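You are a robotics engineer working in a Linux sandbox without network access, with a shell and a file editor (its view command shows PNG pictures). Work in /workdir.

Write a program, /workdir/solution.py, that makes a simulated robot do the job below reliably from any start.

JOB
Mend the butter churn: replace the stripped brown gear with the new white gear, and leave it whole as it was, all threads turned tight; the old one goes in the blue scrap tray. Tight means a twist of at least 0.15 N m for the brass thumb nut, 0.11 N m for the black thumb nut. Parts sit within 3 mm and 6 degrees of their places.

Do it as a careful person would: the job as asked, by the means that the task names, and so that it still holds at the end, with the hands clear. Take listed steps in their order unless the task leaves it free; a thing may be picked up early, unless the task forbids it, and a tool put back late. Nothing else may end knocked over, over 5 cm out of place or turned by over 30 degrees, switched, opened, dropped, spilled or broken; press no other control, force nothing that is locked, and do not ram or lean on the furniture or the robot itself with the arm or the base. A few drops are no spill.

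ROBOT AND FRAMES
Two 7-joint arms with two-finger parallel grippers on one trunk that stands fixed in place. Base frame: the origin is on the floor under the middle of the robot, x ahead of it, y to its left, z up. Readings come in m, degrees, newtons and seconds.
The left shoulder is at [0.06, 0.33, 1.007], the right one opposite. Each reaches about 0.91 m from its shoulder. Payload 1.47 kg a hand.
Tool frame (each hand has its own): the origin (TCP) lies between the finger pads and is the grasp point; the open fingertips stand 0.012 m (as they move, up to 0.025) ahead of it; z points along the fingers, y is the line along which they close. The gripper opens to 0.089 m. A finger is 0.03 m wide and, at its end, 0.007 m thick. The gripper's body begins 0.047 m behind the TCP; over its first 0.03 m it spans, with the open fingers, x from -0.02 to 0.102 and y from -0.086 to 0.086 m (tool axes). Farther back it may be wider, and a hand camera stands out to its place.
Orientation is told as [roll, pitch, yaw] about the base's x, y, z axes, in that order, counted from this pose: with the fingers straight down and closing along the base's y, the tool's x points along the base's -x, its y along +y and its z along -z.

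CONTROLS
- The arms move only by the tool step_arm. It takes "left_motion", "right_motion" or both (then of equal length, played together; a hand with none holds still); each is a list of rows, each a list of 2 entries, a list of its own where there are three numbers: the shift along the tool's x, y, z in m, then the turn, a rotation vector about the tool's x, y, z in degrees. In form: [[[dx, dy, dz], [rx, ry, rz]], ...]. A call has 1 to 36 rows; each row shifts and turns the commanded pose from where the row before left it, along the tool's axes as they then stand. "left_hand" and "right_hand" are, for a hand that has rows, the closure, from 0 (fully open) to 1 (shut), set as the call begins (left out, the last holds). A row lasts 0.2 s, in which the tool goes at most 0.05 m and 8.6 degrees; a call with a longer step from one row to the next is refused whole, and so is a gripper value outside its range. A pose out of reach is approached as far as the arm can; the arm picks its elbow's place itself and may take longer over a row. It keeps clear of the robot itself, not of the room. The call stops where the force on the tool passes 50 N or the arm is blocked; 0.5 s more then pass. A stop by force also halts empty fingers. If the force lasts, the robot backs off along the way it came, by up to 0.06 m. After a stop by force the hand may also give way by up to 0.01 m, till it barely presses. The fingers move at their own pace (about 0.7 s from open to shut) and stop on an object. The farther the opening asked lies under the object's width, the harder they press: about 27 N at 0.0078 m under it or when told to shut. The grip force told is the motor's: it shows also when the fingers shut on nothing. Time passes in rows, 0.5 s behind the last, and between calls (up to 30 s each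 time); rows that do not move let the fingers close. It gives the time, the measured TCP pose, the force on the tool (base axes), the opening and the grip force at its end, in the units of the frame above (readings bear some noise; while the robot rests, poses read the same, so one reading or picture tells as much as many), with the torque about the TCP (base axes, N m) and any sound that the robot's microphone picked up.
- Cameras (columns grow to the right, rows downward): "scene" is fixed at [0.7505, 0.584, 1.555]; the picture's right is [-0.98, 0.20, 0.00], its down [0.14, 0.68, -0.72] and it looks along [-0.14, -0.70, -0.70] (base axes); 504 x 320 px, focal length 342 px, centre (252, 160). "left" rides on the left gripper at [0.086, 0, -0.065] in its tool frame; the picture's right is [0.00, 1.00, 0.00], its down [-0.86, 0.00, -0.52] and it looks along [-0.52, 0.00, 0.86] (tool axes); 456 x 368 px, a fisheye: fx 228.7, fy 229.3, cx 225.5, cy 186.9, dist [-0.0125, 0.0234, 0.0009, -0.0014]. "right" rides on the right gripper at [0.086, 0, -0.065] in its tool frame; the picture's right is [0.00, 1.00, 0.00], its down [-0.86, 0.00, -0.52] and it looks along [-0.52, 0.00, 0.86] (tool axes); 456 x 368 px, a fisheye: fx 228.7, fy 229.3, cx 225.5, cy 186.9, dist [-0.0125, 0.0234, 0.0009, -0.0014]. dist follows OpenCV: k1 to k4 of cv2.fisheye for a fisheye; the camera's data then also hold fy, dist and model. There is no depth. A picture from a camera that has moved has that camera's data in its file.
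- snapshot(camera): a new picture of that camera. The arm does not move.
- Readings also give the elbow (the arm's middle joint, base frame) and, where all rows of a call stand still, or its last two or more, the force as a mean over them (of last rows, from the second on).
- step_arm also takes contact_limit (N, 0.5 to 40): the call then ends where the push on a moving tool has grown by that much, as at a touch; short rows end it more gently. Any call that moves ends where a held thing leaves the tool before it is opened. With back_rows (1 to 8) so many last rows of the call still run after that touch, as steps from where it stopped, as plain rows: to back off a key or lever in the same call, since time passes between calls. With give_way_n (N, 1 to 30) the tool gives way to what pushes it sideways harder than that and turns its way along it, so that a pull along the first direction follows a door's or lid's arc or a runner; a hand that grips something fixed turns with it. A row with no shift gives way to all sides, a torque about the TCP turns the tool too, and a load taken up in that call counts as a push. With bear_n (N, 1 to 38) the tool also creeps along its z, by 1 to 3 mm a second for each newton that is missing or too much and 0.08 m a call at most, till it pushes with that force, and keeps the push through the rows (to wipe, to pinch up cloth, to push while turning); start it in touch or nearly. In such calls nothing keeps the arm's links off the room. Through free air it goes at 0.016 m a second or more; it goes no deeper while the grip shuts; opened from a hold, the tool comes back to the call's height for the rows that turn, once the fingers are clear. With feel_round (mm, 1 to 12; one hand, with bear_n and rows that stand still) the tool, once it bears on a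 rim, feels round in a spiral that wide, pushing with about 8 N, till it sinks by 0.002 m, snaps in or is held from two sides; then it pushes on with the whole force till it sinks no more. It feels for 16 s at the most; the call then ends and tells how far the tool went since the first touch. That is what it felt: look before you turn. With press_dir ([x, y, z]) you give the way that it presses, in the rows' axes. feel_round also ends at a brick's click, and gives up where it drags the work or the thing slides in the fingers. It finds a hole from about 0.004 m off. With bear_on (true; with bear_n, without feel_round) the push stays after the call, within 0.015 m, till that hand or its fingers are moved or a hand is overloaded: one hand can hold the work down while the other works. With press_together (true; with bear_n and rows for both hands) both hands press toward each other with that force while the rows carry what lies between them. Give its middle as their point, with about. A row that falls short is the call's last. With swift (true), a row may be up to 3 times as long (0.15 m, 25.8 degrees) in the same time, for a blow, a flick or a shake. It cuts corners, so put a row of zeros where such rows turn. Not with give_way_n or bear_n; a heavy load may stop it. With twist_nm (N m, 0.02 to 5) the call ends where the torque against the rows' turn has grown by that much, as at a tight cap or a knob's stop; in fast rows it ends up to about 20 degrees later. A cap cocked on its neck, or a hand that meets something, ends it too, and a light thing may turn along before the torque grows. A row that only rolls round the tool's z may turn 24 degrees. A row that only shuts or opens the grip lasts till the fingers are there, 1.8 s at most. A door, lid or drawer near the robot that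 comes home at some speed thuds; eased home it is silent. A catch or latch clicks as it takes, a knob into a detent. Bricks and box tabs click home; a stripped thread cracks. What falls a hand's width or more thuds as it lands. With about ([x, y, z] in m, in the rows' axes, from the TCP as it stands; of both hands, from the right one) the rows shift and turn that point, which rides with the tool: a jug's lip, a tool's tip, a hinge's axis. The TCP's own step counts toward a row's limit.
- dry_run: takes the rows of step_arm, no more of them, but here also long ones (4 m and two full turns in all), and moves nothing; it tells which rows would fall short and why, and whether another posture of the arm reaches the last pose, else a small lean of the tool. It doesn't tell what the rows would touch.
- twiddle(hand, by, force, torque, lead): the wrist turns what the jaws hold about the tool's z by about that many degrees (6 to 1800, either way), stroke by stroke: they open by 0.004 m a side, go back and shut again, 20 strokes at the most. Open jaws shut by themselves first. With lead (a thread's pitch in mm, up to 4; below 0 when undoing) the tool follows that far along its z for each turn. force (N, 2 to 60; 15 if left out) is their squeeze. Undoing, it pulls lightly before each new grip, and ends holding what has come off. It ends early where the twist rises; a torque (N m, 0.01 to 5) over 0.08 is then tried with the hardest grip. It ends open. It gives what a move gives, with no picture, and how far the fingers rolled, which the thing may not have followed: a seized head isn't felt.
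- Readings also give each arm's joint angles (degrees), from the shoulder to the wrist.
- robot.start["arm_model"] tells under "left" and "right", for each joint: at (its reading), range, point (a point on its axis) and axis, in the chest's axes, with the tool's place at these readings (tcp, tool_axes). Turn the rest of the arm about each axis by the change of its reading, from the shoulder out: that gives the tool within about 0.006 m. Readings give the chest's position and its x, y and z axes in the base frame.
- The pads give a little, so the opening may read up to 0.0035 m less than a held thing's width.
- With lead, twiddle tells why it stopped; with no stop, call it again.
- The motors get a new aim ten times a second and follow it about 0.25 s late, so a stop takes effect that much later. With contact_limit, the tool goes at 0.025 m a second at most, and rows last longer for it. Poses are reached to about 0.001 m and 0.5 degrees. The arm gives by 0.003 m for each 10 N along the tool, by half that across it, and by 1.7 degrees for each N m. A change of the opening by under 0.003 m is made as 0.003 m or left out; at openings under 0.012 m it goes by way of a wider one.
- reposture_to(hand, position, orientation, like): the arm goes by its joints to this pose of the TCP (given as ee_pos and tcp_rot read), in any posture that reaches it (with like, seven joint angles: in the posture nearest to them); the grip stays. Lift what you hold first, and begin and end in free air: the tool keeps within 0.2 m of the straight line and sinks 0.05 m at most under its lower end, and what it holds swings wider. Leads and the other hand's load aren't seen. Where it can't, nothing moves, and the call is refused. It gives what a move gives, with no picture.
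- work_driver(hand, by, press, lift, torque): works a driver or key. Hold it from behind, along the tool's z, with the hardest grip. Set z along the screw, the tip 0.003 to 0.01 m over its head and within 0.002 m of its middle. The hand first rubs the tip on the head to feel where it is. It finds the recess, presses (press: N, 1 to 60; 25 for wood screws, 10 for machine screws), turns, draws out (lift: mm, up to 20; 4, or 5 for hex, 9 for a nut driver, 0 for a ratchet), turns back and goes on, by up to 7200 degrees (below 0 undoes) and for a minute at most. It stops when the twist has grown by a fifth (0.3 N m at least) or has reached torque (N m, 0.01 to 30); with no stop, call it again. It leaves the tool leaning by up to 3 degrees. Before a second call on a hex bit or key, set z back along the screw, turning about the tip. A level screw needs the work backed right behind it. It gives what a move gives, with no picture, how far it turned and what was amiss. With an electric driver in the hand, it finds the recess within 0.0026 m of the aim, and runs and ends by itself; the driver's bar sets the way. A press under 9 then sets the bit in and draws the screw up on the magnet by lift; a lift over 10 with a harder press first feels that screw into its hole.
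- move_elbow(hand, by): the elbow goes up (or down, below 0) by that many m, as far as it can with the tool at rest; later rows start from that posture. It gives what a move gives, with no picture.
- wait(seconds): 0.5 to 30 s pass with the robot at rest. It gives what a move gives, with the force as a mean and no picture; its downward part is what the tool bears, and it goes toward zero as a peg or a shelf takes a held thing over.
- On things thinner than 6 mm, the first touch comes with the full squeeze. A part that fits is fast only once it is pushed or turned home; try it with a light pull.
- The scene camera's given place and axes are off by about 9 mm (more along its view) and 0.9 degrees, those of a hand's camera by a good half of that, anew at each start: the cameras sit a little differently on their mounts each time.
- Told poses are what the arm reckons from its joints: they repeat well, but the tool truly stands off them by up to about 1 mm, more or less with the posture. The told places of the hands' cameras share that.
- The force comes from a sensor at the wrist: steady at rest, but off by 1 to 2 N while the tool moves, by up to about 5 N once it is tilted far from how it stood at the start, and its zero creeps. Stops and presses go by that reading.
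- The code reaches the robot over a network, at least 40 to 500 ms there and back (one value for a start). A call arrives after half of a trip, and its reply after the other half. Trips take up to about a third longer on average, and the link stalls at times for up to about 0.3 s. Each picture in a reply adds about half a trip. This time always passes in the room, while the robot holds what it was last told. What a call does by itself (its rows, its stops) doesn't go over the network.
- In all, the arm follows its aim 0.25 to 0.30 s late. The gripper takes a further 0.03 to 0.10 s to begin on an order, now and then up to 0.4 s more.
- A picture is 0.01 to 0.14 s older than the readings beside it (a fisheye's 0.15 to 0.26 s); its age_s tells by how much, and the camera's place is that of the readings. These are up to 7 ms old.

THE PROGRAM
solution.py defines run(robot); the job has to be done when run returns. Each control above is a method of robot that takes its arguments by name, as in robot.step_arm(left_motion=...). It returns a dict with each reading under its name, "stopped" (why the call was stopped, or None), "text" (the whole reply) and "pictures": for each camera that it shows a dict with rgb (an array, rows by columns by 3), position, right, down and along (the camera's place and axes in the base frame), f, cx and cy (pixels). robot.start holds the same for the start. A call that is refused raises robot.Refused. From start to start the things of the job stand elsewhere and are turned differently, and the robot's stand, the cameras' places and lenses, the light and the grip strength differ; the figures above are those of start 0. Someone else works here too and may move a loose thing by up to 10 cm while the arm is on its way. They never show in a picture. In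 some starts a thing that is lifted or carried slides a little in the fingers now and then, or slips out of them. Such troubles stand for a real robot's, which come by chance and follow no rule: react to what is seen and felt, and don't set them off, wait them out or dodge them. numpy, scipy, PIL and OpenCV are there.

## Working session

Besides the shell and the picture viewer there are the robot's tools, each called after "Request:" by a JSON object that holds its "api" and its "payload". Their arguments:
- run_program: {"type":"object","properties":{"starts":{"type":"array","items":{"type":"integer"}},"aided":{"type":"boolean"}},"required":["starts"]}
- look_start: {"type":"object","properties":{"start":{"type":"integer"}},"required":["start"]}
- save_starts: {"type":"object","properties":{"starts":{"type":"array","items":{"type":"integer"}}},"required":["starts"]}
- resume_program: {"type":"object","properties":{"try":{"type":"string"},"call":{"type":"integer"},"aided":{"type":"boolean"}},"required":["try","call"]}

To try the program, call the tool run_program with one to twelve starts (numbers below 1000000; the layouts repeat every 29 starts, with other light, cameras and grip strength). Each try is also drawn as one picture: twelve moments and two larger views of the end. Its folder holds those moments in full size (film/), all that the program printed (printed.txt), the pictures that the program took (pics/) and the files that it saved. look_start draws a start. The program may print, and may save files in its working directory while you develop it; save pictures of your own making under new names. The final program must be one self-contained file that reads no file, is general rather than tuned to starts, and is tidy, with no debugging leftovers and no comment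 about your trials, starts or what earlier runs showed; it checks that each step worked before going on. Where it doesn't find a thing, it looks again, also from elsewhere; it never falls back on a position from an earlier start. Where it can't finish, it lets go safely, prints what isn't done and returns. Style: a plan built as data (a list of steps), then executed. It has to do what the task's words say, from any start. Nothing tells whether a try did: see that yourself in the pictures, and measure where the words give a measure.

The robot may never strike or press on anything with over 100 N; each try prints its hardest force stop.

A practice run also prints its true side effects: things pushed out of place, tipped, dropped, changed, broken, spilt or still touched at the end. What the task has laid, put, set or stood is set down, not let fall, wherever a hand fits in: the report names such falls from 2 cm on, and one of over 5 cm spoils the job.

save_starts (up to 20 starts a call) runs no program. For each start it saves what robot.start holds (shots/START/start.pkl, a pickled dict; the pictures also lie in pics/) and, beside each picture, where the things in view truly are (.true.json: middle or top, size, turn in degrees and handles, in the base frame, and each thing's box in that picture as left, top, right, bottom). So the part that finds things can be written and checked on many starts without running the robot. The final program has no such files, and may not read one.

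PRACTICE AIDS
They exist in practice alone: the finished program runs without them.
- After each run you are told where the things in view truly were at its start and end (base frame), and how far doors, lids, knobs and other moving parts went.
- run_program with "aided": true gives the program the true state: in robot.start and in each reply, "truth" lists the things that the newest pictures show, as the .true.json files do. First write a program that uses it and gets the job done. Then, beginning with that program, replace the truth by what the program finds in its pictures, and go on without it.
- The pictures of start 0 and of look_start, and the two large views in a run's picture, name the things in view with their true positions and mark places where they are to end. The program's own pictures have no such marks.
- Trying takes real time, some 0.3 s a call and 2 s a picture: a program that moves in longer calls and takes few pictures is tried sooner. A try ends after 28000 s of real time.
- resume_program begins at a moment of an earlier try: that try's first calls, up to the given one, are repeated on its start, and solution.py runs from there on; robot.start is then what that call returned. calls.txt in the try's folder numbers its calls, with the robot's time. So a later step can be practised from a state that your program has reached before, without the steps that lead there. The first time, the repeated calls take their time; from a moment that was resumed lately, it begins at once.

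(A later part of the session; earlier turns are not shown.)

```bash
cd /workdir; cat src/g_job.py | head -260
```

```text
# ---------------------------------------------------------------- handling things on the table

TILTS = (0.0, 8.0, 16.0, 24.0, 31.0, 38.0, 45.0)
CLEAR = 0.016           # between a carried part and what it passes over
NEEDS = (ROOMY + 0.008, ROOMY, 2 * LEAST_GAP)       # room round a free spot, from the wished to the least


class Handler(Scout):
    """Picks things up and sets them down."""

    def seize(self, hand, thing):
        if "churn" in (thing.name, thing.where):
            hand.shut_gently()
        else:
            hand.grip(0.0)
        if abs(hand.opening - thing.width) > 0.003:
            self.release(hand, thing)
            raise Trouble(f"the {hand.side} hand has missed the {thing.name}")

    def release(self, hand, thing, back=0.03):
        hand.grip(wide_for(thing))
        self.check(hand, hand.move(backed(hand.aim, back)))

    def come_down(self, hand, thing, pose, distance):
        """Brings the open fingers round a thing."""
        self.go(hand, backed(pose, distance), opening=wide_for(thing), settle=1)
        if hand.move(pose, step=0.005, contact_limit=5, settle=1):
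            hand.move(backed(hand.aim, distance))
            raise Trouble(f"something is in the way of the fingers at the {thing.name}")

    def grasp(self, way, thing, need=LEAST_GAP):
        """The pose with which a thing on the table is taken, and the room there."""
        turns = ALL_ROUND if thing.round else self.turns_for(thing) if way == self.upright else np.array([0.0, 180.0])
        return self.room.grasp(way, thing, thing.place, need, turns + (0.0 if thing.round else thing.place[3]))

    def turns_for(self, thing):
        """The hand's yaws against a thing's own with which the wrist can have it on the churn."""
        seat = self.seat_of(thing)
        return np.array([turn for turn in (0.0, 180.0)
                         if abs(wrap(seat[3] + turn - self.right.outward(seat))) <= WRIST_RANGE + 8])

    def pick(self, way, thing):
        hand = way.hand
        if not hand.calibrated:
            self.calibrate(hand, self.tray)
        pose, _ = self.grasp(way, thing)
        self.locate(hand, thing, None if pose is None else pose[3], 0.16)
        pose, _ = self.grasp(way, thing)
        if pose is None:
            raise Trouble(f"the {hand.side} hand can't get at the {thing.name}")
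        self.come_down(hand, thing, pose, min(thing.height, 0.04) + 0.015)
        self.seize(hand, thing)
        if thing.pitch and not way.tilt:
            self.centre(hand, thing)
        hand.take(thing, way)
        hand.hold[1] = 0.0
        self.check(hand, hand.move(shifted(hand.aim, dz=0.025), step=0.0125))

    def centre(self, hand, nut):
        """Centres a nut between the fingers by a second grip across the first, where there is room to turn."""
        for turn in (90, -90, 60, -60):
            goal = shifted(hand.aim, yaw=turn)
            if self.room.access(hand, sampled([hand.aim, goal], 1.0, 10.0), nut).min() > 2 * LEAST_GAP:
                hand.grip(nut.width + 0.012)
                hand.roll(goal[3])
                self.seize(hand, nut)
                nut.place[:2] = hand.pose[:2]
                return

    def hover_over(self, hand, place, need=LEAST_GAP):
        """The pose that has the held thing a little over a place, if there is room and a way there."""
        pose, _ = self.room.grasp(hand.way, hand.held, place, need)
        if pose is None:
            return None
        pose = shifted(hand.pose_for(place, pose[3]), dz=hand.held.slack + CLEAR)
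        return pose if self.room.route(hand, pose, hand.opening) else None

    def put(self, hand, place, where="table"):
        """Sets the held thing down by touch."""
        thing, pose = hand.held, self.hover_over(hand, place)
        if pose is None:
            raise Trouble(f"the {hand.side} hand can't get to the {where}")
        self.go(hand, pose)
        touched = hand.feel(-thing.slack - CLEAR - 0.008, 3, step=0.004)
        self.check(hand)
        rests = touched and hand.held_place[2] < place[2] + thing.slack + 0.002
        if not rests or (where == "tray" and not self.in_place(hand, self.tray)):
            hand.move(shifted(pose, dz=0.01))
            raise Trouble(f"the {thing.name} doesn't come to rest where it should")
        hand.give_up(where)
        thing.place[2] = place[2]
        self.release(hand, thing, min(thing.height, 0.04) + 0.015)

    def free_spots(self, thing, near, *ways):
        """Spots where all these grips have room for a thing, and that room; roomy ones first."""
        for need, spot in product(NEEDS, self.room.spots(thing, near, ways)):
            if all(self.room.grasp(way, thing, spot, need)[1] for way in ways):
                yield spot, need

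    def lay_aside(self, hand, near, *ways):
        """Sets what the hand holds on a free spot, from where its own grip and these others can take it again."""
        for spot, need in self.free_spots(hand.held, near, hand.way, *ways):
            if self.hover_over(hand, spot, need) is not None:
                return self.put(hand, spot)
        raise Trouble(f"there is no room for the {hand.held.name}")

    def ways(self, thing, place=None, need=LEAST_GAP):
        """The grips that can take a thing where it is, or else have it at a place, each with its merit."""
        merits, backs = {}, (0.0, 0.012) if thing.tall else (0.0,)
        for hand, tilt, back in product((self.right, self.left), TILTS, backs):
            way = Grip(hand, tilt, back)
            _, room = self.grasp(way, thing, need) if place is None else self.room.grasp(way, thing, place, need)
            if room:
                merits[way] = 1000 * room - 0.3 * tilt - 600 * back - 4 * (not hand.calibrated)
        return merits

    def relay(self, thing, firsts, lasts):
        """The best of the shortest chains of grips from the first ones to the last, each sharing a spot with the next."""
        def meet(a, b):
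            if (a, b) not in known:
                known[a, b] = any(self.free_spots(thing, thing.place, a, b))
            return known[a, b]

        known, bridges = {}, [[]] + [[Grip(self.right, tilt)] for tilt in TILTS[3::2]]
        ends = sorted(product(firsts, lasts), key=lambda ends: -firsts[ends[0]] - lasts[ends[1]])
        chains = [[a] for a, b in ends if a == b] + [[a, *bridge, b] for bridge in bridges for a, b in ends[:6]]
        for chain in chains:
            if all(map(meet, chain, chain[1:])):
                return chain
        raise Trouble(f"the {thing.name} can't be brought where it has to go")

    def hand_on(self, thing, chain, near):
        """Passes a thing along a chain of grips, by way of the table, till it stands ready for the last one."""
        for way, following in zip(chain, chain[1:]):
            if thing.where != "hand":
                self.pick(way, thing)
            self.lay_aside(way.hand, near, following)


# ---------------------------------------------------------------- the job

CHURN_MOVES = sorted(product((0.0, -0.04), (0.0, -0.05, 0.05), (0.0,), (0.0, -30.0, 30.0, -55.0, 55.0)),
                     key=lambda move: norm(move[:2]) + abs(move[3]) / 800)
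THREAD_TURNS = 6.0      # from a nut's first catch to its seat
STROKE_RATE = 9.5       # degrees a row; slow enough for the hand to give way, so that the churn stands still


class Job(Handler):
    """The steps of the repair.  Each can be begun again after trouble, from the state that the things are in."""

    def __init__(self, robot):
        super().__init__(robot)
        self.churn_home, self.crank_home = None, 0.0

    def get_ready(self):
        for hand in (self.left, self.right):
            hand.straighten()

    def take_measure(self):
        """Calibrates the right camera on the churn, and feels the churn's height."""
        views = self.calibrate(self.right, self.churn, free=(0, 1, 2, 3))
        place = self.churn.place + [0, 0, self.feel_top(self.things["black nut"], 0.02), 0]
        self.room.table_z = place[2]
        self.note(self.churn, fit(views, self.marks(self.churn), place, spans=(3, 1.5, 1.5), calibrate=True)[0])
        self.read_table()
        self.read_crank(views[0])
        self.crank_home = self.crank_turn

    def feel_top(self, nut, doubt=0.012):
        """Touches a nut on the churn with the shut fingertips; tells how far it is above its seat."""
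        hand = self.right
        top = point_of(self.seat_of(nut), z=nut.height + tips_ahead(0.0))
        pose = tool_pose(top + doubt * UP, hand.wrist_yaw(top, hand.aim[3]))
        self.go(hand, pose, opening=0.0, ignore=[nut], settle=1)
        touched = hand.feel(-2 * doubt, 2.5, step=0.0015)
        above = hand.pose[2] - top[2]
        hand.move(pose)
        if not touched:
            raise Trouble(f"the {nut.name} isn't felt")
        return above

    def read_crank(self, view):
        """Notes which way the crank points on the churn."""
        seat, marks = self.seat_of(self.crank), self.crank.marks
        cells = grid(seat - 0.1, seat + 0.1, 0.002, seat[2])
        _, place = search([view], marks, cells, np.arange(0.0, 360.0, 5.0), norm(cells - seat[:3]) < 0.002)
        place, _ = fit([view], marks, np.r_[seat[:3], place[3]], free=(3,))
        self.crank_turn = wrap(place[3] - self.churn.place[3])
        self.note(self.churn, self.churn.place)

    def seat_pose(self, thing, yaw, above=0.0):
        position = point_of(self.seat_of(thing), z=thing.grip_z + above)
        return tool_pose(position, self.right.wrist_yaw(position, yaw))

    # ------------------------------------------------------------ taking apart

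    def remove(self, name):
        thing = self.things[name]
        if thing.where == "churn":
            self.take_off(thing)
        for hand in (self.right, self.left):
            if hand.held is thing:
                self.lay_aside(hand, self.churn.place + [-0.03, -0.17, 0.0, 0.0])

    def scrap(self, name):
        """Takes a gear off the churn and stands it in the tray, by way of the table where the tray is far."""
        gear = self.things[name]
        holder = self.left if self.left.held else self.right
        if gear.where == "hand":
            self.locate(holder, self.tray, height=0.22)
        firsts = {"churn": {self.upright: 0}, "hand": {holder.way: 0}}.get(gear.where) or self.ways(gear)
        chain = self.relay(gear, firsts, self.ways(gear, self.tray_floor()))
        hand = chain[-1].hand
        if gear.where == "churn":
            if len(chain) == 1:
                self.locate(hand, self.tray, height=0.22)
            self.take_off(gear)
        self.hand_on(gear, chain, self.tray.place)
        if gear.where == "table":
            if hand.calibrated:
                self.locate(hand, self.tray, height=0.22)
            self.pick(chain[-1], gear)
        self.put(hand, self.tray_floor(), "tray")

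    def tray_floor(self):
        return self.tray.place + [0.0, 0.0, TRAY_FLOOR, 0.0]

    def take_off(self, thing):
        hand = self.right
        view = self.locate(hand, self.churn)
        if thing is self.crank:
            self.read_crank(view)
        seat = self.seat_of(thing)
        above = max(self.feel_top(thing), 0.0) if thing.pitch else 0.0
        yaw = hand.outward(seat) - 65.0 * bool(thing.pitch) if thing.round else seat[3] + self.turns_for(thing)[0]
        self.come_down(hand, thing, self.seat_pose(thing, yaw, above), min(thing.height, 0.035) + 0.004)
        self.seize(hand, thing)
        if thing.pitch:
            self.unscrew(thing, above / thing.pitch)
        thing.place[2] = hand.pose[2] - thing.grip_z
        hand.take(thing, self.upright)
        start = hand.aim
        stuck = hand.feel(seat[2] + thing.lift + CLEAR - thing.place[2], 8, step=0.005)
        self.check(hand)
        if stuck:
            hand.move(start, step=0.005, contact_limit=8)
            hand.give_up("churn")
            self.release(hand, thing)
            raise Trouble(f"the {thing.name} doesn't come off")

    # ------------------------------------------------------------ threads

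    def follow(self, nut):
        """Corrects a nut's place along the line on which the fingers have centred on it."""
        pose = self.right.pose
        line = heading(pose[3] + 90.0)
        nut.place[:3] += line * dot(pose[:3] - nut.place[:3], line)

    def regrip(self, nut, yaw, turns):
        """Takes a new hold of a nut that is so many turns from its seat; tells the wrist's twist without it."""
```

```bash
cd /workdir; cat src/g_job.py | tail -n +261; cat src/h_run.py; cat dev/logtail.py; cat dev/build.py; cat dev/tr.sh; cat dev/resume.py; cat dev/env.py
```

```text
        hand = self.right
        self.follow(nut)
        nut.place[2] = self.seat_of(nut)[2] + max(turns, 0.0) * nut.pitch
        hand.grip(nut.width + 0.012)
        hand.aim = hand.pose
        hand.move(np.r_[hand.aim[:2], nut.place[2] + nut.grip_z + 0.001, hand.aim[3:]])
        hand.roll(yaw)
        hand.move(tool_pose(point_of(nut.place, z=nut.grip_z + 0.001), yaw), settle=2)
        idle = hand.reading("ft_torque")[2]
        self.seize(hand, nut)
        self.follow(nut)
        return idle

    def on_thread(self):
        """Tugs lightly at the nut in the hand."""
        hand, start = self.right, self.right.aim
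        fast = hand.feel(0.005, 3.5, step=0.0007)
        if fast:
            hand.move(start)
        return fast

    def unscrew(self, nut, turns):
        hand = self.right
        middle = hand.outward(hand.aim)
        while turns < 2 * THREAD_TURNS:
            self.regrip(nut, middle - WRIST_RANGE, turns)
            hand.roll(middle + WRIST_RANGE, STROKE_RATE, 3, give_way_n=1)
            turns += WRIST_RANGE / 180
            if turns > THREAD_TURNS - 1.5 and not self.on_thread():
                return
        self.release(hand, nut)
        raise Trouble(f"the {nut.name} doesn't come off its thread")

    def start_thread(self, nut):
        """Turns the held nut under a light push till its thread has caught."""
        hand = self.right
        middle, start = hand.outward(hand.aim), hand.aim
        for _ in range(3):
            cocked = hand.roll(middle - WRIST_RANGE, STROKE_RATE, 3, give_way_n=1, bear_n=4, twist_nm=0.08)
            self.check(hand)
            if not cocked and self.on_thread():
                return
            hand.roll(middle + WRIST_RANGE, STROKE_RATE, 3, give_way_n=1)
        hand.feel(start[2] + 0.012 - hand.aim[2], 8)
        raise Trouble(f"the {nut.name} doesn't catch its thread")

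    def screw_down(self, nut):
        hand, turns = self.right, THREAD_TURNS - WRIST_RANGE / 180
        middle = hand.outward(hand.aim)
        while turns > -4:
            self.regrip(nut, middle + WRIST_RANGE, turns)
            seated = hand.roll(middle - WRIST_RANGE, STROKE_RATE, 3, give_way_n=1, twist_nm=0.08)
            turns -= WRIST_RANGE / 180
            if seated and self.tighten(nut, self.regrip(nut, middle + 60, turns)):
                return
        self.release(hand, nut)
        raise Trouble(f"the {nut.name} doesn't get tight")

    def tighten(self, nut, idle):
        """Turns on in small steps till the wrist reads well over the twist asked for; tells whether it got there."""
        hand, twists = self.right, [0.0]
        while len(twists) < 20:
            hand.roll(hand.aim[3] - 4, rate=2)
            twists.append(hand.reading("ft_torque")[2] - idle)
            if min(twists[-2:]) >= nut.tight + 0.045 or (len(twists) > 6 and max(twists) < 0.06):
                break
        print("twists", np.array(twists))
        return max(twists) >= nut.tight + 0.02

    # ------------------------------------------------------------ putting together

    def install(self, name):
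        thing, hand = self.things[name], self.right
        self.remove(name)
        if thing is self.crank:
            self.square_gear()
        if self.cover.where != "churn":
            self.make_way(thing)
        if not self.grasp(self.upright, thing, 2 * LEAST_GAP)[1]:
            self.hand_on(thing, self.relay(thing, self.ways(thing), {self.upright: 0}), thing.place)
        seat = self.seat_of(thing)
        self.locate(hand, self.churn, hand.outward(seat) + 45.0 * bool(thing.pitch) if thing.round
                    else seat[3] + self.turns_for(thing)[0])
        self.pick(self.upright, thing)
        self.insert(thing)
        if thing.pitch:
            self.start_thread(thing)
        hand.give_up("churn")
        if thing.pitch:
            self.screw_down(thing)
        self.note(self.churn, self.churn.place)
        self.release(hand, thing, min(thing.height, 0.035) + 0.004)
        if thing.pitch:
            above = self.feel_top(thing)
            print("above", above)
            if above > 0.002:
                raise Trouble(f"the {thing.name} is tight before it is down")

    def insert(self, thing):
        """Lowers the held thing into its seat.  Where it stands on the post, the likeliest other place is tried."""
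        hand, seat = self.right, self.seat_of(thing)
        yaw = hand.outward(seat) + WRIST_RANGE * bool(thing.pitch) if thing.round else seat[3] - hand.hold[3]
        home = hand.pose_for(seat, hand.wrist_yaw(seat, yaw))
        self.go(hand, shifted(home, dz=thing.lift + CLEAR), settle=2)
        force, play = (3, 0.0006) if thing.pitch else (9, 0.001)
        offsets = grid([-0.005] * 2, [0.0051] * 2, 0.0001)[..., :2]
        belief = prior = np.exp(-0.5 * (norm(offsets) / 0.0012) ** 2)
        top = thing.lift
        for _ in range(16 if thing.pitch else 8):
            tried = hand.pose[:2] - home[:2]
            touched = hand.feel(home[2] - 0.007 - hand.aim[2], force, step=0.002 if thing.pitch else 0.004)
            self.check(hand)
            height = hand.pose[2] - home[2]
            if not touched or height < -0.004:
                break
            if height < (top - 0.0025 if thing.pitch else thing.slack):
                return
            if height > top + 0.002:        # it has slid in the fingers: it may have been in the hole before
                top, belief = height, prior
            belief = belief * (0.05 + ramp(norm(offsets - tried), 0.7 * play, 1.4 * play))
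            chance = ndimage.gaussian_filter(belief, 0.6 * play / 0.0001)
            offset = offsets[np.unravel_index(np.argmax(chance), chance.shape)]
            self.check(hand, hand.move(shifted(home, *tried, dz=top + 0.005), step=0.01))
            self.check(hand, hand.move(shifted(home, *offset, dz=top + 0.005), settle=2))
        hand.feel(home[2] + top + CLEAR - hand.aim[2], 8, step=0.005)
        raise Trouble(f"the {thing.name} doesn't go on")

    def square_gear(self):
        """Turns the gear's square so that its flats lie as the crank's will."""
        hand, gear = self.right, self.things["white gear"]
        self.locate(hand, self.churn)
        self.crank_turn = self.crank_home
        seat = self.seat_of(gear)
        yaw = hand.outward(seat) + wrap(self.seat_of(self.crank)[3] - hand.outward(seat), 90.0)
        pose = tool_pose(point_of(seat, z=SQUARE.bottom + 0.002 + tips_ahead(SQUARE.width)), yaw)
        self.come_down(hand, gear, pose, 0.03)
        if hand.grip(0.0) > SQUARE.width + 0.0015:
            hand.grip(0.032)
            hand.roll(yaw + 40)
            hand.grip(0.0)
            hand.roll(yaw, rate=10)
        flat = abs(hand.opening - SQUARE.width) < 0.0015
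        self.release(hand, gear)
        if not flat:
            raise Trouble("the fingers don't find the flats of the gear")

    def check_crank(self):
        self.read_crank(self.locate(self.right, self.churn))
        print("! crank", self.crank_turn, self.crank_home)

    # ------------------------------------------------------------ moving the churn

    def make_way(self, thing):
        """Moves the open churn as little as will do, if it keeps the hands from a thing."""
        churn, start = self.churn, self.churn.place
        if self.grasp(self.upright, thing, 2 * LEAST_GAP)[1] or self.ways(thing, need=ROOMY):
            return
        for place in start + CHURN_MOVES[1:]:
            churn.place = place
            helps = self.churn_fits() and self.ways(thing, need=ROOMY)
            churn.place = start
            if helps:
                self.churn_home = start if self.churn_home is None else self.churn_home
                return self.shift_churn(place)

    def churn_fits(self):
        """Whether the churn stands free on the table where it is noted, with its post in reach."""
        points = placed(self.churn.shell(0.01), self.churn.place)
        others = [thing for thing in self.room.standing([self.churn]) if thing.where != "churn"]
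        over_post = self.seat_pose(self.things["black nut"], 180.0, 0.025)
        return (self.room.read(self.room.inland, points).min() > 0.01
                and all(other.distance(points).min() > MARGIN for other in others)
                and self.right.limbs(over_post[None])[0][0] > 0)

    def shift_churn(self, place):
        """Lifts the open churn by its housing, just clear of the table, and stands it at a place close by."""
        hand, churn = self.right, self.churn
        self.locate(hand, churn)
        move = np.r_[place[:3] - churn.place[:3], wrap(place[3] - churn.place[3])]
        yaw = hand.outward(place) + wrap(place[3] - move[3] / 2 - hand.outward(place), 180.0) - move[3] / 2
        self.come_down(hand, churn, tool_pose(point_of(churn.place, z=churn.grip_z), yaw), 0.05)
        self.seize(hand, churn)
        start, end = hand.aim, shifted(hand.aim, *move)
        stopped = hand.move(shifted(start, dz=0.009), shifted(end, dz=0.009), end, step=0.003, turn=3.0)
        self.note(churn, churn.place + (hand.aim - start)[:4] * [1, 1, 0, 1])
        self.release(hand, churn, 0.05)
        self.check(hand, stopped)

    def restore_churn(self):
        if self.churn_home is not None:
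            self.shift_churn(self.churn_home)

    # ------------------------------------------------------------ after trouble, and at the end

    def recover(self):
        """Looks for what has slipped out of a hand."""
        for thing in self.things.values():
            if thing.where == "lost":
                self.retrieve(thing)

    def retrieve(self, thing):
        if norm(thing.place[:2] - self.seat_of(thing)[:2]) < 0.006:
            thing.where = "churn"
            return self.note(self.churn, self.churn.place)
        thing.place[2] = self.room.table_z
        self.locate(self.right, thing)
        thing.where = "table"

    def clear_hands(self):
        for hand in (self.left, self.right):
            self.go(hand, hand.rest)
PLAN = [
    ("straighten the arms", Job.get_ready),
    ("survey the table", Job.survey),
    ("measure the churn", Job.take_measure),
    ("take off the black nut", Job.remove, "black nut"),
    ("take off the crank", Job.remove, "crank"),
    ("take off the brass nut", Job.remove, "brass nut"),
    ("take off the cover", Job.remove, "cover"),
    ("put the brown gear in the tray", Job.scrap, "brown gear"),
    ("fit the white gear", Job.install, "white gear"),
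    ("stand the churn where it stood", Job.restore_churn),
    ("fit the cover", Job.install, "cover"),
    ("screw on the brass nut", Job.install, "brass nut"),
    ("fit the crank", Job.install, "crank"),
    ("screw on the black nut", Job.install, "black nut"),
    ("point the crank as it was", Job.check_crank),
    ("take the hands away", Job.clear_hands)]
ATTEMPTS = 4


def run(robot):
    job = Job(robot)
    for number, (title, step, *arguments) in enumerate(PLAN):
        for _ in range(ATTEMPTS):
            try:
                job.recover()
                step(job, *arguments)
                break
            except (Trouble, robot.Refused) as trouble:
                print(f"Trouble at '{title}': {trouble}")
        else:
            print("Not done:", "; ".join(entry[0] for entry in PLAN[number:]))
            return
    print("The churn is mended.")
# ---- development only: logging
import pickle, sys, time, traceback, builtins, copy
_LOG, _TXT = [], open("trace.txt", "w")
_say = builtins.print
def print(*a):
    _TXT.write(" ".join(map(str, a)) + "\n"); _TXT.flush()
    if str(a[0]).startswith(("Trouble", "Not done", "The churn", "!")): _say(*a)
np.set_printoptions(precision=4, suppress=True, linewidth=220)
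_NAMES = {"white gear": "new white gear", "brown gear": "stripped brown gear", "cover": "gear cover", "crank": "churn crank", "brass nut": "brass thumb nut", "black nut": "black thumb nut", "tray": "blue scrap tray", "churn": "butter churn"}
_JOB = []
class _Spy:
    def __init__(self, robot): self._r, self.start, self.Refused, self.n, self.t = robot, robot.start, robot.Refused, _N0, 0
    def __getattr__(self, name):
        def call(**k):
            r = getattr(self._r, name)(**k); self.n += 1
            side = k.get("hand") or ("left" if "left_motion" in k else "right")
            who = [f.name for f in traceback.extract_stack()[:-1] if f.filename.endswith("solution.py") and not f.name.startswith(("_", "<", "run", "play"))]
            if "time" in r:
                self.t = r["time"]; g = lambda n: np.array(r.get(f"{side}_{n}", []))
                opts = {a: b for a, b in k.items() if "motion" not in a and a not in ("like", "position", "orientation")}
                rows = len(k.get(side + "_motion", []))
                extra = [l for l in r["text"].split("\n") if "sound" in l or "heard" in l]
                print(f"#{self.n} t{self.t:.0f} {side[0]} {'>'.join(who[-3:])} {rows}r {opts} p{g('ee_pos')} r{g('tcp_rot')} F{g('force')} T{g('ft_torque')} w{g('gripper_width')} j3 {g('joint angles')[2]}", (r["stopped"] or "")[:70], *extra)
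            else:
                job = _JOB[0]; hand = getattr(job, k["camera"])
                _LOG.append(dict(n=self.n, who=who, side=hand.side, pic=r["pictures"][hand.side], truth=r.get("truth") or [], pose=hand.pose, opening=hand.opening, mount=hand.mount.copy(), held=hand.held and hand.held.name, hold=copy.copy(hand.hold), free=free_view(hand), table_z=job.room.table_z,
                                 things={n: (t.where, copy.copy(t.place)) for n, t in job.things.items()}))
                print(f"#{self.n} snap {len(_LOG) - 1} {'>'.join(who[-4:])}", *[f"[{t['name'].split()[-2][:5]}{t['name'].split()[-1][:1]} {t['centre']} {t.get('yaw', 0):.0f} {t.get('tilt')}]".replace(", ", " ") for t in _LOG[-1]["truth"] if "centre" in t and t['name'] in _NAMES.values()])
            return r
        return call
_note = Scout.note
def _noting(self, thing, place):
    if place is not thing.place: print("   note", thing.name, place)
    return _note(self, thing, place)
Scout.note = _noting
_search, _fit = search, fit
def search(*a, **k):
    r = _search(*a, **k); print("   search", round(float(r[0]), 2), r[1]); return r
def fit(*a, **k):
    r = _fit(*a, **k); print("   fit", round(r[1], 2), r[0], a[0][0].mount if k.get("calibrate") else ""); return r
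_init = Scout.__init__
def _initing(self, robot): _JOB.append(self); _init(self, robot)
Scout.__init__ = _initing
_run = run
def run(robot):
    spy = _Spy(robot)
    try:
        _run(spy)
    finally:
        job = _JOB[0]
        pickle.dump(dict(log=_LOG, start={k: v for k, v in robot.start.items() if k != "pictures"}), open("log.pkl", "wb"))
# checkpoints at the start of each step
_CKPT = {}
def _state(job):
    def hand(h): return {k: (v.name if isinstance(v, Thing) else None if isinstance(v, Grip) else copy.deepcopy(v)) for k, v in vars(h).items() if k not in ("robot", "reply")} | {"reply": {k: v for k, v in h.reply.items() if k not in ("pictures", "truth", "arm_model")}}
    simple = lambda o: {k: copy.deepcopy(v) for k, v in vars(o).items() if isinstance(v, (int, float, bool, np.ndarray, np.floating, type(None)))}
    return dict(job=simple(job), room=simple(job.room), things={n: {"where": t.where, **simple(t)} for n, t in job.things.items()}, left=hand(job.left), right=hand(job.right))
def _wrapped(i, step):
    def _f(job, *a):
        _CKPT.setdefault(i, (job.robot.n, _state(job))); pickle.dump(_CKPT, open("ckpt.pkl", "wb"))
        print(f"== step {i} {step.__name__} {a}")
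        return getattr(Job, step.__name__)(job, *a)
    return _f
PLAN = [(t, _wrapped(i, s), *a) for i, (t, s, *a) in enumerate(PLAN)]
_N0 = 0
import sys,glob
parts=sys.argv[1:]
src=''.join(open(f).read().rstrip('\n')+'\n\n\n' for f in parts).rstrip('\n')+'\n'
open('/workdir/solution.py','w').write(src)
compile(src,'solution.py','exec'); print(len(src.splitlines()),'lines')
#!/bin/bash
# tr.sh RUN FROM_STEP [TO_STEP]
f=/workdir/runs/$1/trace.txt
sed -n "/== step $2 /,/== step ${3:-99} /p" $f | sed -E 's/right_hand|left_hand/h/; s/(0\.[0-9]{2})[0-9]{4,}/\1/g; s/ +/ /g; s/\[ /[/g; s/contact_limit/cl/; s/give_way_n/gw/; s/stopped in row/STOP/' | awk '/ snap /{print substr($0,1,'${W:-60}'); next} {print substr($0,1,210)}'
"""usage: resume.py RUNDIR STEP [LAST] -> writes /tmp/res.py (tail), prints the call to resume at"""
import sys, pickle, base64, zlib, numpy as np
run, step = sys.argv[1], int(sys.argv[2]); last = int(sys.argv[3]) + 1 if len(sys.argv) > 3 else 99
n, state = pickle.load(open(f"/workdir/runs/{run}/ckpt.pkl", "rb"))[step]
start = pickle.load(open(f"/workdir/runs/{run}/log.pkl", "rb"))["start"]
for k in ("inland", "open"):
    if state["room"].get(k) is not None: state["room"][k] = state["room"][k].astype(np.float32)
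blob = base64.b64encode(zlib.compress(pickle.dumps((state, {k: start[k] for k in ("arm_model", "chest position")})))).decode()
open("/tmp/res.py", "w").write(f'''
import base64, zlib
_S, _START = pickle.loads(zlib.decompress(base64.b64decode("{blob}")))
_N0 = {n}
PLAN = PLAN[{step}:{last}]
_init2 = Scout.__init__
def _resuming(self, robot):
    robot.start = {{**_S["left"]["reply"], **_S["right"]["reply"], **robot.start, **_START}}
    _init2(self, robot)
    vars(self).update(_S["job"]); vars(self.room).update(_S["room"])
    for n, s in _S["things"].items():
        for k in ("where", "place"): setattr(self.things[n], k, s[k])
    for side in ("left", "right"):
        h = getattr(self, side); vars(h).update(_S[side]); h.held = h.held and self.things[h.held]
Scout.__init__ = _resuming
''')
print("resume at call", n)
import pickle,sys,time,glob,os
exec(''.join(open(f).read() for f in sorted(glob.glob('/workdir/src/*.py'))))
np.set_printoptions(precision=4,suppress=True,linewidth=200)
def tr(entry,name):
    l=[t for t in entry['truth'] if t['name']==name]
    return l[0] if l else None
def draw(view,marks,place,span=1.5,scale=4,pad=12):
    e=edges(view,marks,place,span)
    px=view.pixels(e[:,:3]@yawed(place[3]).T+place[:3])
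    if len(px)==0: return np.zeros((50,50,3),'u1')
    lo=np.maximum(px.min(0).astype(int)-pad,0); hi=px.max(0).astype(int)+pad
    im=cv2.resize(np.ascontiguousarray(view.picture['rgb'][lo[1]:hi[1],lo[0]:hi[0],::-1]),None,fx=scale,fy=scale,interpolation=cv2.INTER_CUBIC)
    for p,q,w in zip(px,e[:,3:5],e[:,7]):
        cv2.circle(im,tuple(((p-lo+0.5)*scale*16).astype(int)),20,(0,255,0),-1,cv2.LINE_AA,4)
        if w>0.3: cv2.circle(im,tuple(((q-lo+0.5)*scale*16).astype(int)),14,(255,0,0),-1,cv2.LINE_AA,4)
    return im
def sheet(ims,path='/tmp/m.png',width=2000):
    rows=[[]]
    for im in ims:
        if sum(i.shape[1] for i in rows[-1])+im.shape[1]>width and rows[-1]: rows.append([])
        rows[-1].append(im)
    H=sum(max(i.shape[0] for i in r) for r in rows); W=np.zeros((H,max(sum(i.shape[1] for i in r) for r in rows),3),'u1'); y=0
    for r in rows:
        x=0
        for i in r: W[y:y+i.shape[0],x:x+i.shape[1]]=i; x+=i.shape[1]
        y+=max(i.shape[0] for i in r)
    cv2.imwrite(path,W)
def logs(pattern='02[456]_start*'):
    for d in sorted(glob.glob('/workdir/runs/'+pattern)):
        yield d.split('start')[-1], pickle.load(open(d+'/log.pkl','rb'))
def true_place(log,name):
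    """place of a thing from the first entry that lists it"""
    for e in log:
        if name=='churn':
            a,b=tr(e,'brass thumb nut'),tr(e,'black thumb nut')
            if a and b: return np.r_[(np.array(a['centre'][:2])+b['centre'][:2])/2,0.74,a['yaw']]
        elif tr(e,name): t=tr(e,name); return np.r_[(t.get('centre') or t['top'])[:2],0.74,t['yaw']]
def top_view(job,label='',k=2.6,extra=()):
    r=job.room; im=np.full(r.open.shape+(3,),255,'u1'); im[r.inland>0]=(170,205,225); im[r.open<0]=(150,150,150)
    im=cv2.resize(im,None,fx=k,fy=k,interpolation=cv2.INTER_NEAREST)
    P=lambda p: (((p[...,:2]-MAP_LOW)/CELL+0.5)*k)[...,::-1].astype(np.int32)
    col={'churn':(0,0,200),'tray':(200,80,0),'white gear':(255,255,255),'brown gear':(0,80,140),'cover':(0,0,255),'crank':(90,90,90),'brass nut':(0,190,230),'black nut':(0,0,0)}
    for t in job.things.values():
        if t.where!='churn':
            for so in t.solids:
                q=P(placed(so.outline(0.004)[0],t.place)); cv2.fillPoly(im,[q],col[t.name]); cv2.polylines(im,[q],True,(0,0,0))
    for h in (job.left,job.right):
        cv2.circle(im,tuple(map(int,P(h.shoulder))),int(0.72/CELL*k),(0,160,0)); cv2.circle(im,tuple(map(int,P(h.aim))),4,(255,0,255),-1)
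    for p in extra: cv2.circle(im,tuple(map(int,P(p))),2,(0,120,0),-1)
    im=np.ascontiguousarray(im[int(30*k):int(185*k),int(55*k):int(305*k)][::-1,::-1]); cv2.putText(im,label,(5,20),0,0.6,(0,0,0),2); return im
class _Start:
    def __init__(self,start): self.start=start
def job_at(run,step,cls=None,robot=None):
    n,S=pickle.load(open(f'/workdir/runs/{run}/ckpt.pkl','rb'))[step]; d=pickle.load(open(f'/workdir/runs/{run}/log.pkl','rb'))
    job=(cls or Job)((robot or _Start)(d['start'])); vars(job).update(S['job']); vars(job.room).update(S['room'])
    for n,s in S['things'].items():
        for k in ('where','place'): setattr(job.things[n],k,s[k])
    for side in ('left','right'):
        h=getattr(job,side); vars(h).update(S[side]); h.held=h.held and job.things[h.held]
    return job,d['log']
```

```bash
cd /workdir; python3 dev/build.py src/*.py dev/logtail.py
```

```text
1499 lines
```

Request:
{"api": "run_program", "payload": {"starts": [66,67,68,69,70,71], "aided": true}}

```text
start 66: the program ran to its end; ended at 1134 s after 432 calls; force stops 0; side effects: churn crank is still touched; picture: runs/031_start66/film.png
truly, at the start (base frame, m): butter churn middle [0.64, -0.103, 0.855], turned -49.0 degrees; new white gear middle [0.768, 0.092, 0.77], turned 35.0 degrees; gear cover middle [0.666, -0.133, 0.917], turned -49.0 degrees; churn crank middle [0.703, -0.176, 0.963], turned -49.0 degrees; brass thumb nut middle [0.641, -0.105, 0.929], turned -49.0 degrees; black thumb nut middle [0.682, -0.152, 0.969], turned -49.0 degrees; stripped brown gear middle [0.682, -0.152, 0.93], turned -49.0 degrees; churn scrap top [0.767, 0.219, 0.744], turned 175.0 degrees
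truly, at the end (base frame, m): butter churn middle [0.64, -0.103, 0.855], turned -49.0 degrees; new white gear middle [0.683, -0.152, 0.93], turned -49.0 degrees; gear cover middle [0.667, -0.134, 0.917], turned -48.0 degrees; churn crank middle [0.703, -0.174, 1.008], turned -49.0 degrees; brass thumb nut middle [0.641, -0.105, 0.929], turned -50.0 degrees; black thumb nut middle [0.625, -0.31, 0.748], turned 148.0 degrees; stripped brown gear middle [0.768, 0.219, 0.774], turned 5.0 degrees; churn scrap top [0.767, 0.219, 0.744], turned 175.0 degrees; butter churn leaflet middle [1.067, -0.052, 0.873], turned -81.0 degrees
! in_place [-0.0033  0.001   0.      0.378 ] 0.6778754112975938
Trouble at 'fit the white gear': the right hand can't get at the white gear
Trouble at 'fit the crank': the crank doesn't go on
Trouble at 'fit the crank': the crank doesn't go on
Trouble at 'fit the crank': the crank doesn't go on
Trouble at 'fit the crank': the crank doesn't go on
Not done: fit the crank; screw on the black nut; point the crank as it was; take the hands away

start 67: the program ran to its end; ended at 1032 s after 486 calls; force stops 0; side effects: churn crank is still touched; picture: runs/031_start67/film.png
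truly, at the start (base frame, m): butter churn middle [0.69, -0.202, 0.855], turned -102.0 degrees; new white gear middle [0.784, 0.1, 0.77], turned -91.0 degrees; gear cover middle [0.682, -0.241, 0.917], turned -102.0 degrees; churn crank middle [0.67, -0.296, 0.963], turned -102.0 degrees; brass thumb nut middle [0.69, -0.204, 0.929], turned -102.0 degrees; black thumb nut middle [0.677, -0.265, 0.969], turned -102.0 degrees; stripped brown gear middle [0.677, -0.265, 0.93], turned -102.0 degrees; churn scrap top [0.71, 0.285, 0.744], turned -95.0 degrees
truly, at the end (base frame, m): butter churn middle [0.693, -0.201, 0.855], turned -106.0 degrees; new white gear middle [0.676, -0.264, 0.93], turned -106.0 degrees; gear cover middle [0.683, -0.24, 0.917], turned -106.0 degrees; churn crank middle [0.667, -0.294, 1.008], turned -106.0 degrees; brass thumb nut middle [0.692, -0.203, 0.929], turned 141.0 degrees; black thumb nut middle [0.69, -0.446, 0.748], turned 133.0 degrees; stripped brown gear middle [0.712, 0.286, 0.774], turned -49.0 degrees; churn scrap top [0.71, 0.285, 0.744], turned -95.0 degrees; butter churn leaflet middle [0.959, -0.159, 0.873], turned -87.0 degrees
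truly, parts that move: wheelie bin lid turns from 0 (shut) to 110 (open) degrees: -0 at the start, -0 to -0 on the way, -0 at the end
! in_place [-0.0044  0.0031  0.     -2.0132] 0.5586503624916077
Trouble at 'screw on the brass nut': the brass nut doesn't go on
Trouble at 'fit the crank': the crank doesn't go on
Trouble at 'fit the crank': the crank doesn't go on
Trouble at 'fit the crank': the crank doesn't go on
Trouble at 'fit the crank': the crank doesn't go on
Not done: fit the crank; screw on the black nut; point the crank as it was; take the hands away

start 68: the program ran to its end; ended at 989 s after 419 calls; force stops 0; side effects: none; picture: runs/031_start68/film.png
truly, at the start (base frame, m): butter churn middle [0.67, -0.117, 0.855], turned -84.0 degrees; new white gear middle [0.612, 0.147, 0.77], turned -83.0 degrees; gear cover middle [0.674, -0.157, 0.917], turned -84.0 degrees; churn crank middle [0.679, -0.213, 0.963], turned -84.0 degrees; brass thumb nut middle [0.67, -0.119, 0.929], turned -84.0 degrees; black thumb nut middle [0.676, -0.181, 0.969], turned -84.0 degrees; stripped brown gear middle [0.676, -0.181, 0.93], turned -84.0 degrees; churn scrap top [0.822, 0.266, 0.744], turned -96.0 degrees
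truly, at the end (base frame, m): butter churn middle [0.672, -0.117, 0.855], turned -85.0 degrees; new white gear middle [0.678, -0.181, 0.93], turned -87.0 degrees; gear cover middle [0.676, -0.156, 0.917], turned -84.0 degrees; churn crank middle [0.68, -0.212, 0.963], turned -87.0 degrees; brass thumb nut middle [0.672, -0.118, 0.929], turned -70.0 degrees; black thumb nut middle [0.677, -0.181, 0.969], turned 11.0 degrees; stripped brown gear middle [0.823, 0.267, 0.774], turned -18.0 degrees; churn scrap top [0.822, 0.266, 0.744], turned -96.0 degrees
! in_place [-0.0026  0.0003  0.      0.0547] 0.7419354838709677
! crank -2.530164810509632 -0.2665489157578236
The churn is mended.

start 69: the program ran to its end; ended at 1104 s after 416 calls; force stops 0; side effects: churn crank is still touched; picture: runs/031_start69/film.png
truly, at the start (base frame, m): butter churn middle [0.605, -0.101, 0.855], turned -87.0 degrees; new white gear middle [0.731, -0.204, 0.77], turned 178.0 degrees; gear cover middle [0.607, -0.141, 0.917], turned -87.0 degrees; churn crank middle [0.609, -0.197, 0.963], turned -87.0 degrees; brass thumb nut middle [0.605, -0.103, 0.929], turned -87.0 degrees; black thumb nut middle [0.608, -0.166, 0.969], turned -87.0 degrees; stripped brown gear middle [0.608, -0.166, 0.93], turned -87.0 degrees; churn scrap top [0.602, 0.197, 0.744], turned -85.0 degrees
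truly, at the end (base frame, m): butter churn middle [0.605, -0.101, 0.855], turned -87.0 degrees; new white gear middle [0.608, -0.166, 0.93], turned -86.0 degrees; gear cover middle [0.607, -0.14, 0.917], turned -87.0 degrees; churn crank middle [0.61, -0.196, 1.009], turned -86.0 degrees; brass thumb nut middle [0.605, -0.103, 0.929], turned 123.0 degrees; black thumb nut middle [0.581, -0.309, 0.748], turned 139.0 degrees; stripped brown gear middle [0.602, 0.197, 0.774], turned -29.0 degrees; churn scrap top [0.602, 0.197, 0.744], turned -85.0 degrees; butter churn leaflet middle [0.933, -0.276, 0.873], turned -71.0 degrees; blue scrap tray middle [0.602, 0.197, 0.751], turned -85.0 degrees
! in_place [-0.0058 -0.0019  0.      0.6478] 0.6913373308666682
Trouble at 'fit the crank': the crank doesn't go on
Trouble at 'fit the crank': the crank doesn't go on
Trouble at 'fit the crank': the crank doesn't go on
Trouble at 'fit the crank': the crank doesn't go on
Not done: fit the crank; screw on the black nut; point the crank as it was; take the hands away

start 70: the program ran to its end; ended at 957 s after 425 calls; force stops 0; side effects: churn crank is still touched; picture: runs/031_start70/film.png
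truly, at the start (base frame, m): butter churn middle [0.696, -0.318, 0.855], turned -98.0 degrees; new white gear middle [0.72, 0.01, 0.77], turned 23.0 degrees; gear cover middle [0.691, -0.357, 0.917], turned -98.0 degrees; churn crank middle [0.683, -0.413, 0.963], turned -98.0 degrees; brass thumb nut middle [0.696, -0.32, 0.929], turned -98.0 degrees; black thumb nut middle [0.688, -0.382, 0.969], turned -98.0 degrees; stripped brown gear middle [0.688, -0.382, 0.93], turned -98.0 degrees; churn scrap top [0.762, 0.192, 0.744], turned -104.0 degrees
truly, at the end (base frame, m): butter churn middle [0.697, -0.318, 0.855], turned -98.0 degrees; new white gear middle [0.689, -0.381, 0.93], turned -8.0 degrees; gear cover middle [0.692, -0.357, 0.917], turned -98.0 degrees; churn crank middle [0.684, -0.413, 1.008], turned -99.0 degrees; brass thumb nut middle [0.697, -0.319, 0.929], turned 152.0 degrees; black thumb nut middle [0.657, -0.52, 0.748], turned 158.0 degrees; stripped brown gear middle [0.761, 0.193, 0.774], turned 18.0 degrees; churn scrap top [0.762, 0.192, 0.744], turned -104.0 degrees; butter churn leaflet middle [0.946, -0.355, 0.873], turned -93.0 degrees
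truly, parts that move: wheelie bin lid turns from 0 (shut) to 110 (open) degrees: -0 at the start, -0 to -0 on the way, -0 at the end
! in_place [ 0.0006 -0.0006  0.      0.1087] 1.0
Trouble at 'fit the crank': the crank doesn't go on
Trouble at 'fit the crank': the crank doesn't go on
Trouble at 'fit the crank': the crank doesn't go on
Trouble at 'fit the crank': the crank doesn't go on
Not done: fit the crank; screw on the black nut; point the crank as it was; take the hands away

start 71: the program ran to its end; ended at 975 s after 395 calls; force stops 0; side effects: churn crank is still touched; picture: runs/031_start71/film.png
truly, at the start (base frame, m): butter churn middle [0.66, -0.048, 0.855], turned -73.0 degrees; new white gear middle [0.623, -0.21, 0.77], turned -142.0 degrees; gear cover middle [0.672, -0.086, 0.917], turned -73.0 degrees; churn crank middle [0.688, -0.14, 0.963], turned -73.0 degrees; brass thumb nut middle [0.661, -0.05, 0.929], turned -73.0 degrees; black thumb nut middle [0.679, -0.11, 0.969], turned -73.0 degrees; stripped brown gear middle [0.679, -0.11, 0.93], turned -73.0 degrees; churn scrap top [0.812, 0.171, 0.744], turned -108.0 degrees
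truly, at the end (base frame, m): butter churn middle [0.66, -0.046, 0.855], turned -74.0 degrees; new white gear middle [0.678, -0.108, 0.93], turned -164.0 degrees; gear cover middle [0.671, -0.083, 0.917], turned -74.0 degrees; churn crank middle [0.685, -0.136, 1.009], turned -74.0 degrees; brass thumb nut middle [0.661, -0.048, 0.929], turned -177.0 degrees; stripped brown gear middle [0.812, 0.169, 0.774], turned 6.0 degrees; churn scrap top [0.812, 0.171, 0.744], turned -108.0 degrees; blue scrap tray middle [0.812, 0.171, 0.751], turned -108.0 degrees; butter churn leaflet middle [0.956, -0.346, 0.873], turned -93.0 degrees
truly, parts that move: wheelie bin lid turns from 0 (shut) to 110 (open) degrees: -0 at the start, -0 to -0 on the way, -0 at the end
! in_place [-0.0006 -0.0004  0.     -0.1215] 0.9272727272727272
Trouble at 'fit the white gear': the right hand has missed the white gear
Trouble at 'fit the crank': the crank doesn't go on
Trouble at 'fit the crank': the crank doesn't go on
Trouble at 'fit the crank': the crank doesn't go on
Trouble at 'fit the crank': the crank doesn't go on
Not done: fit the crank; screw on the black nut; point the crank as it was; take the hands away
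```

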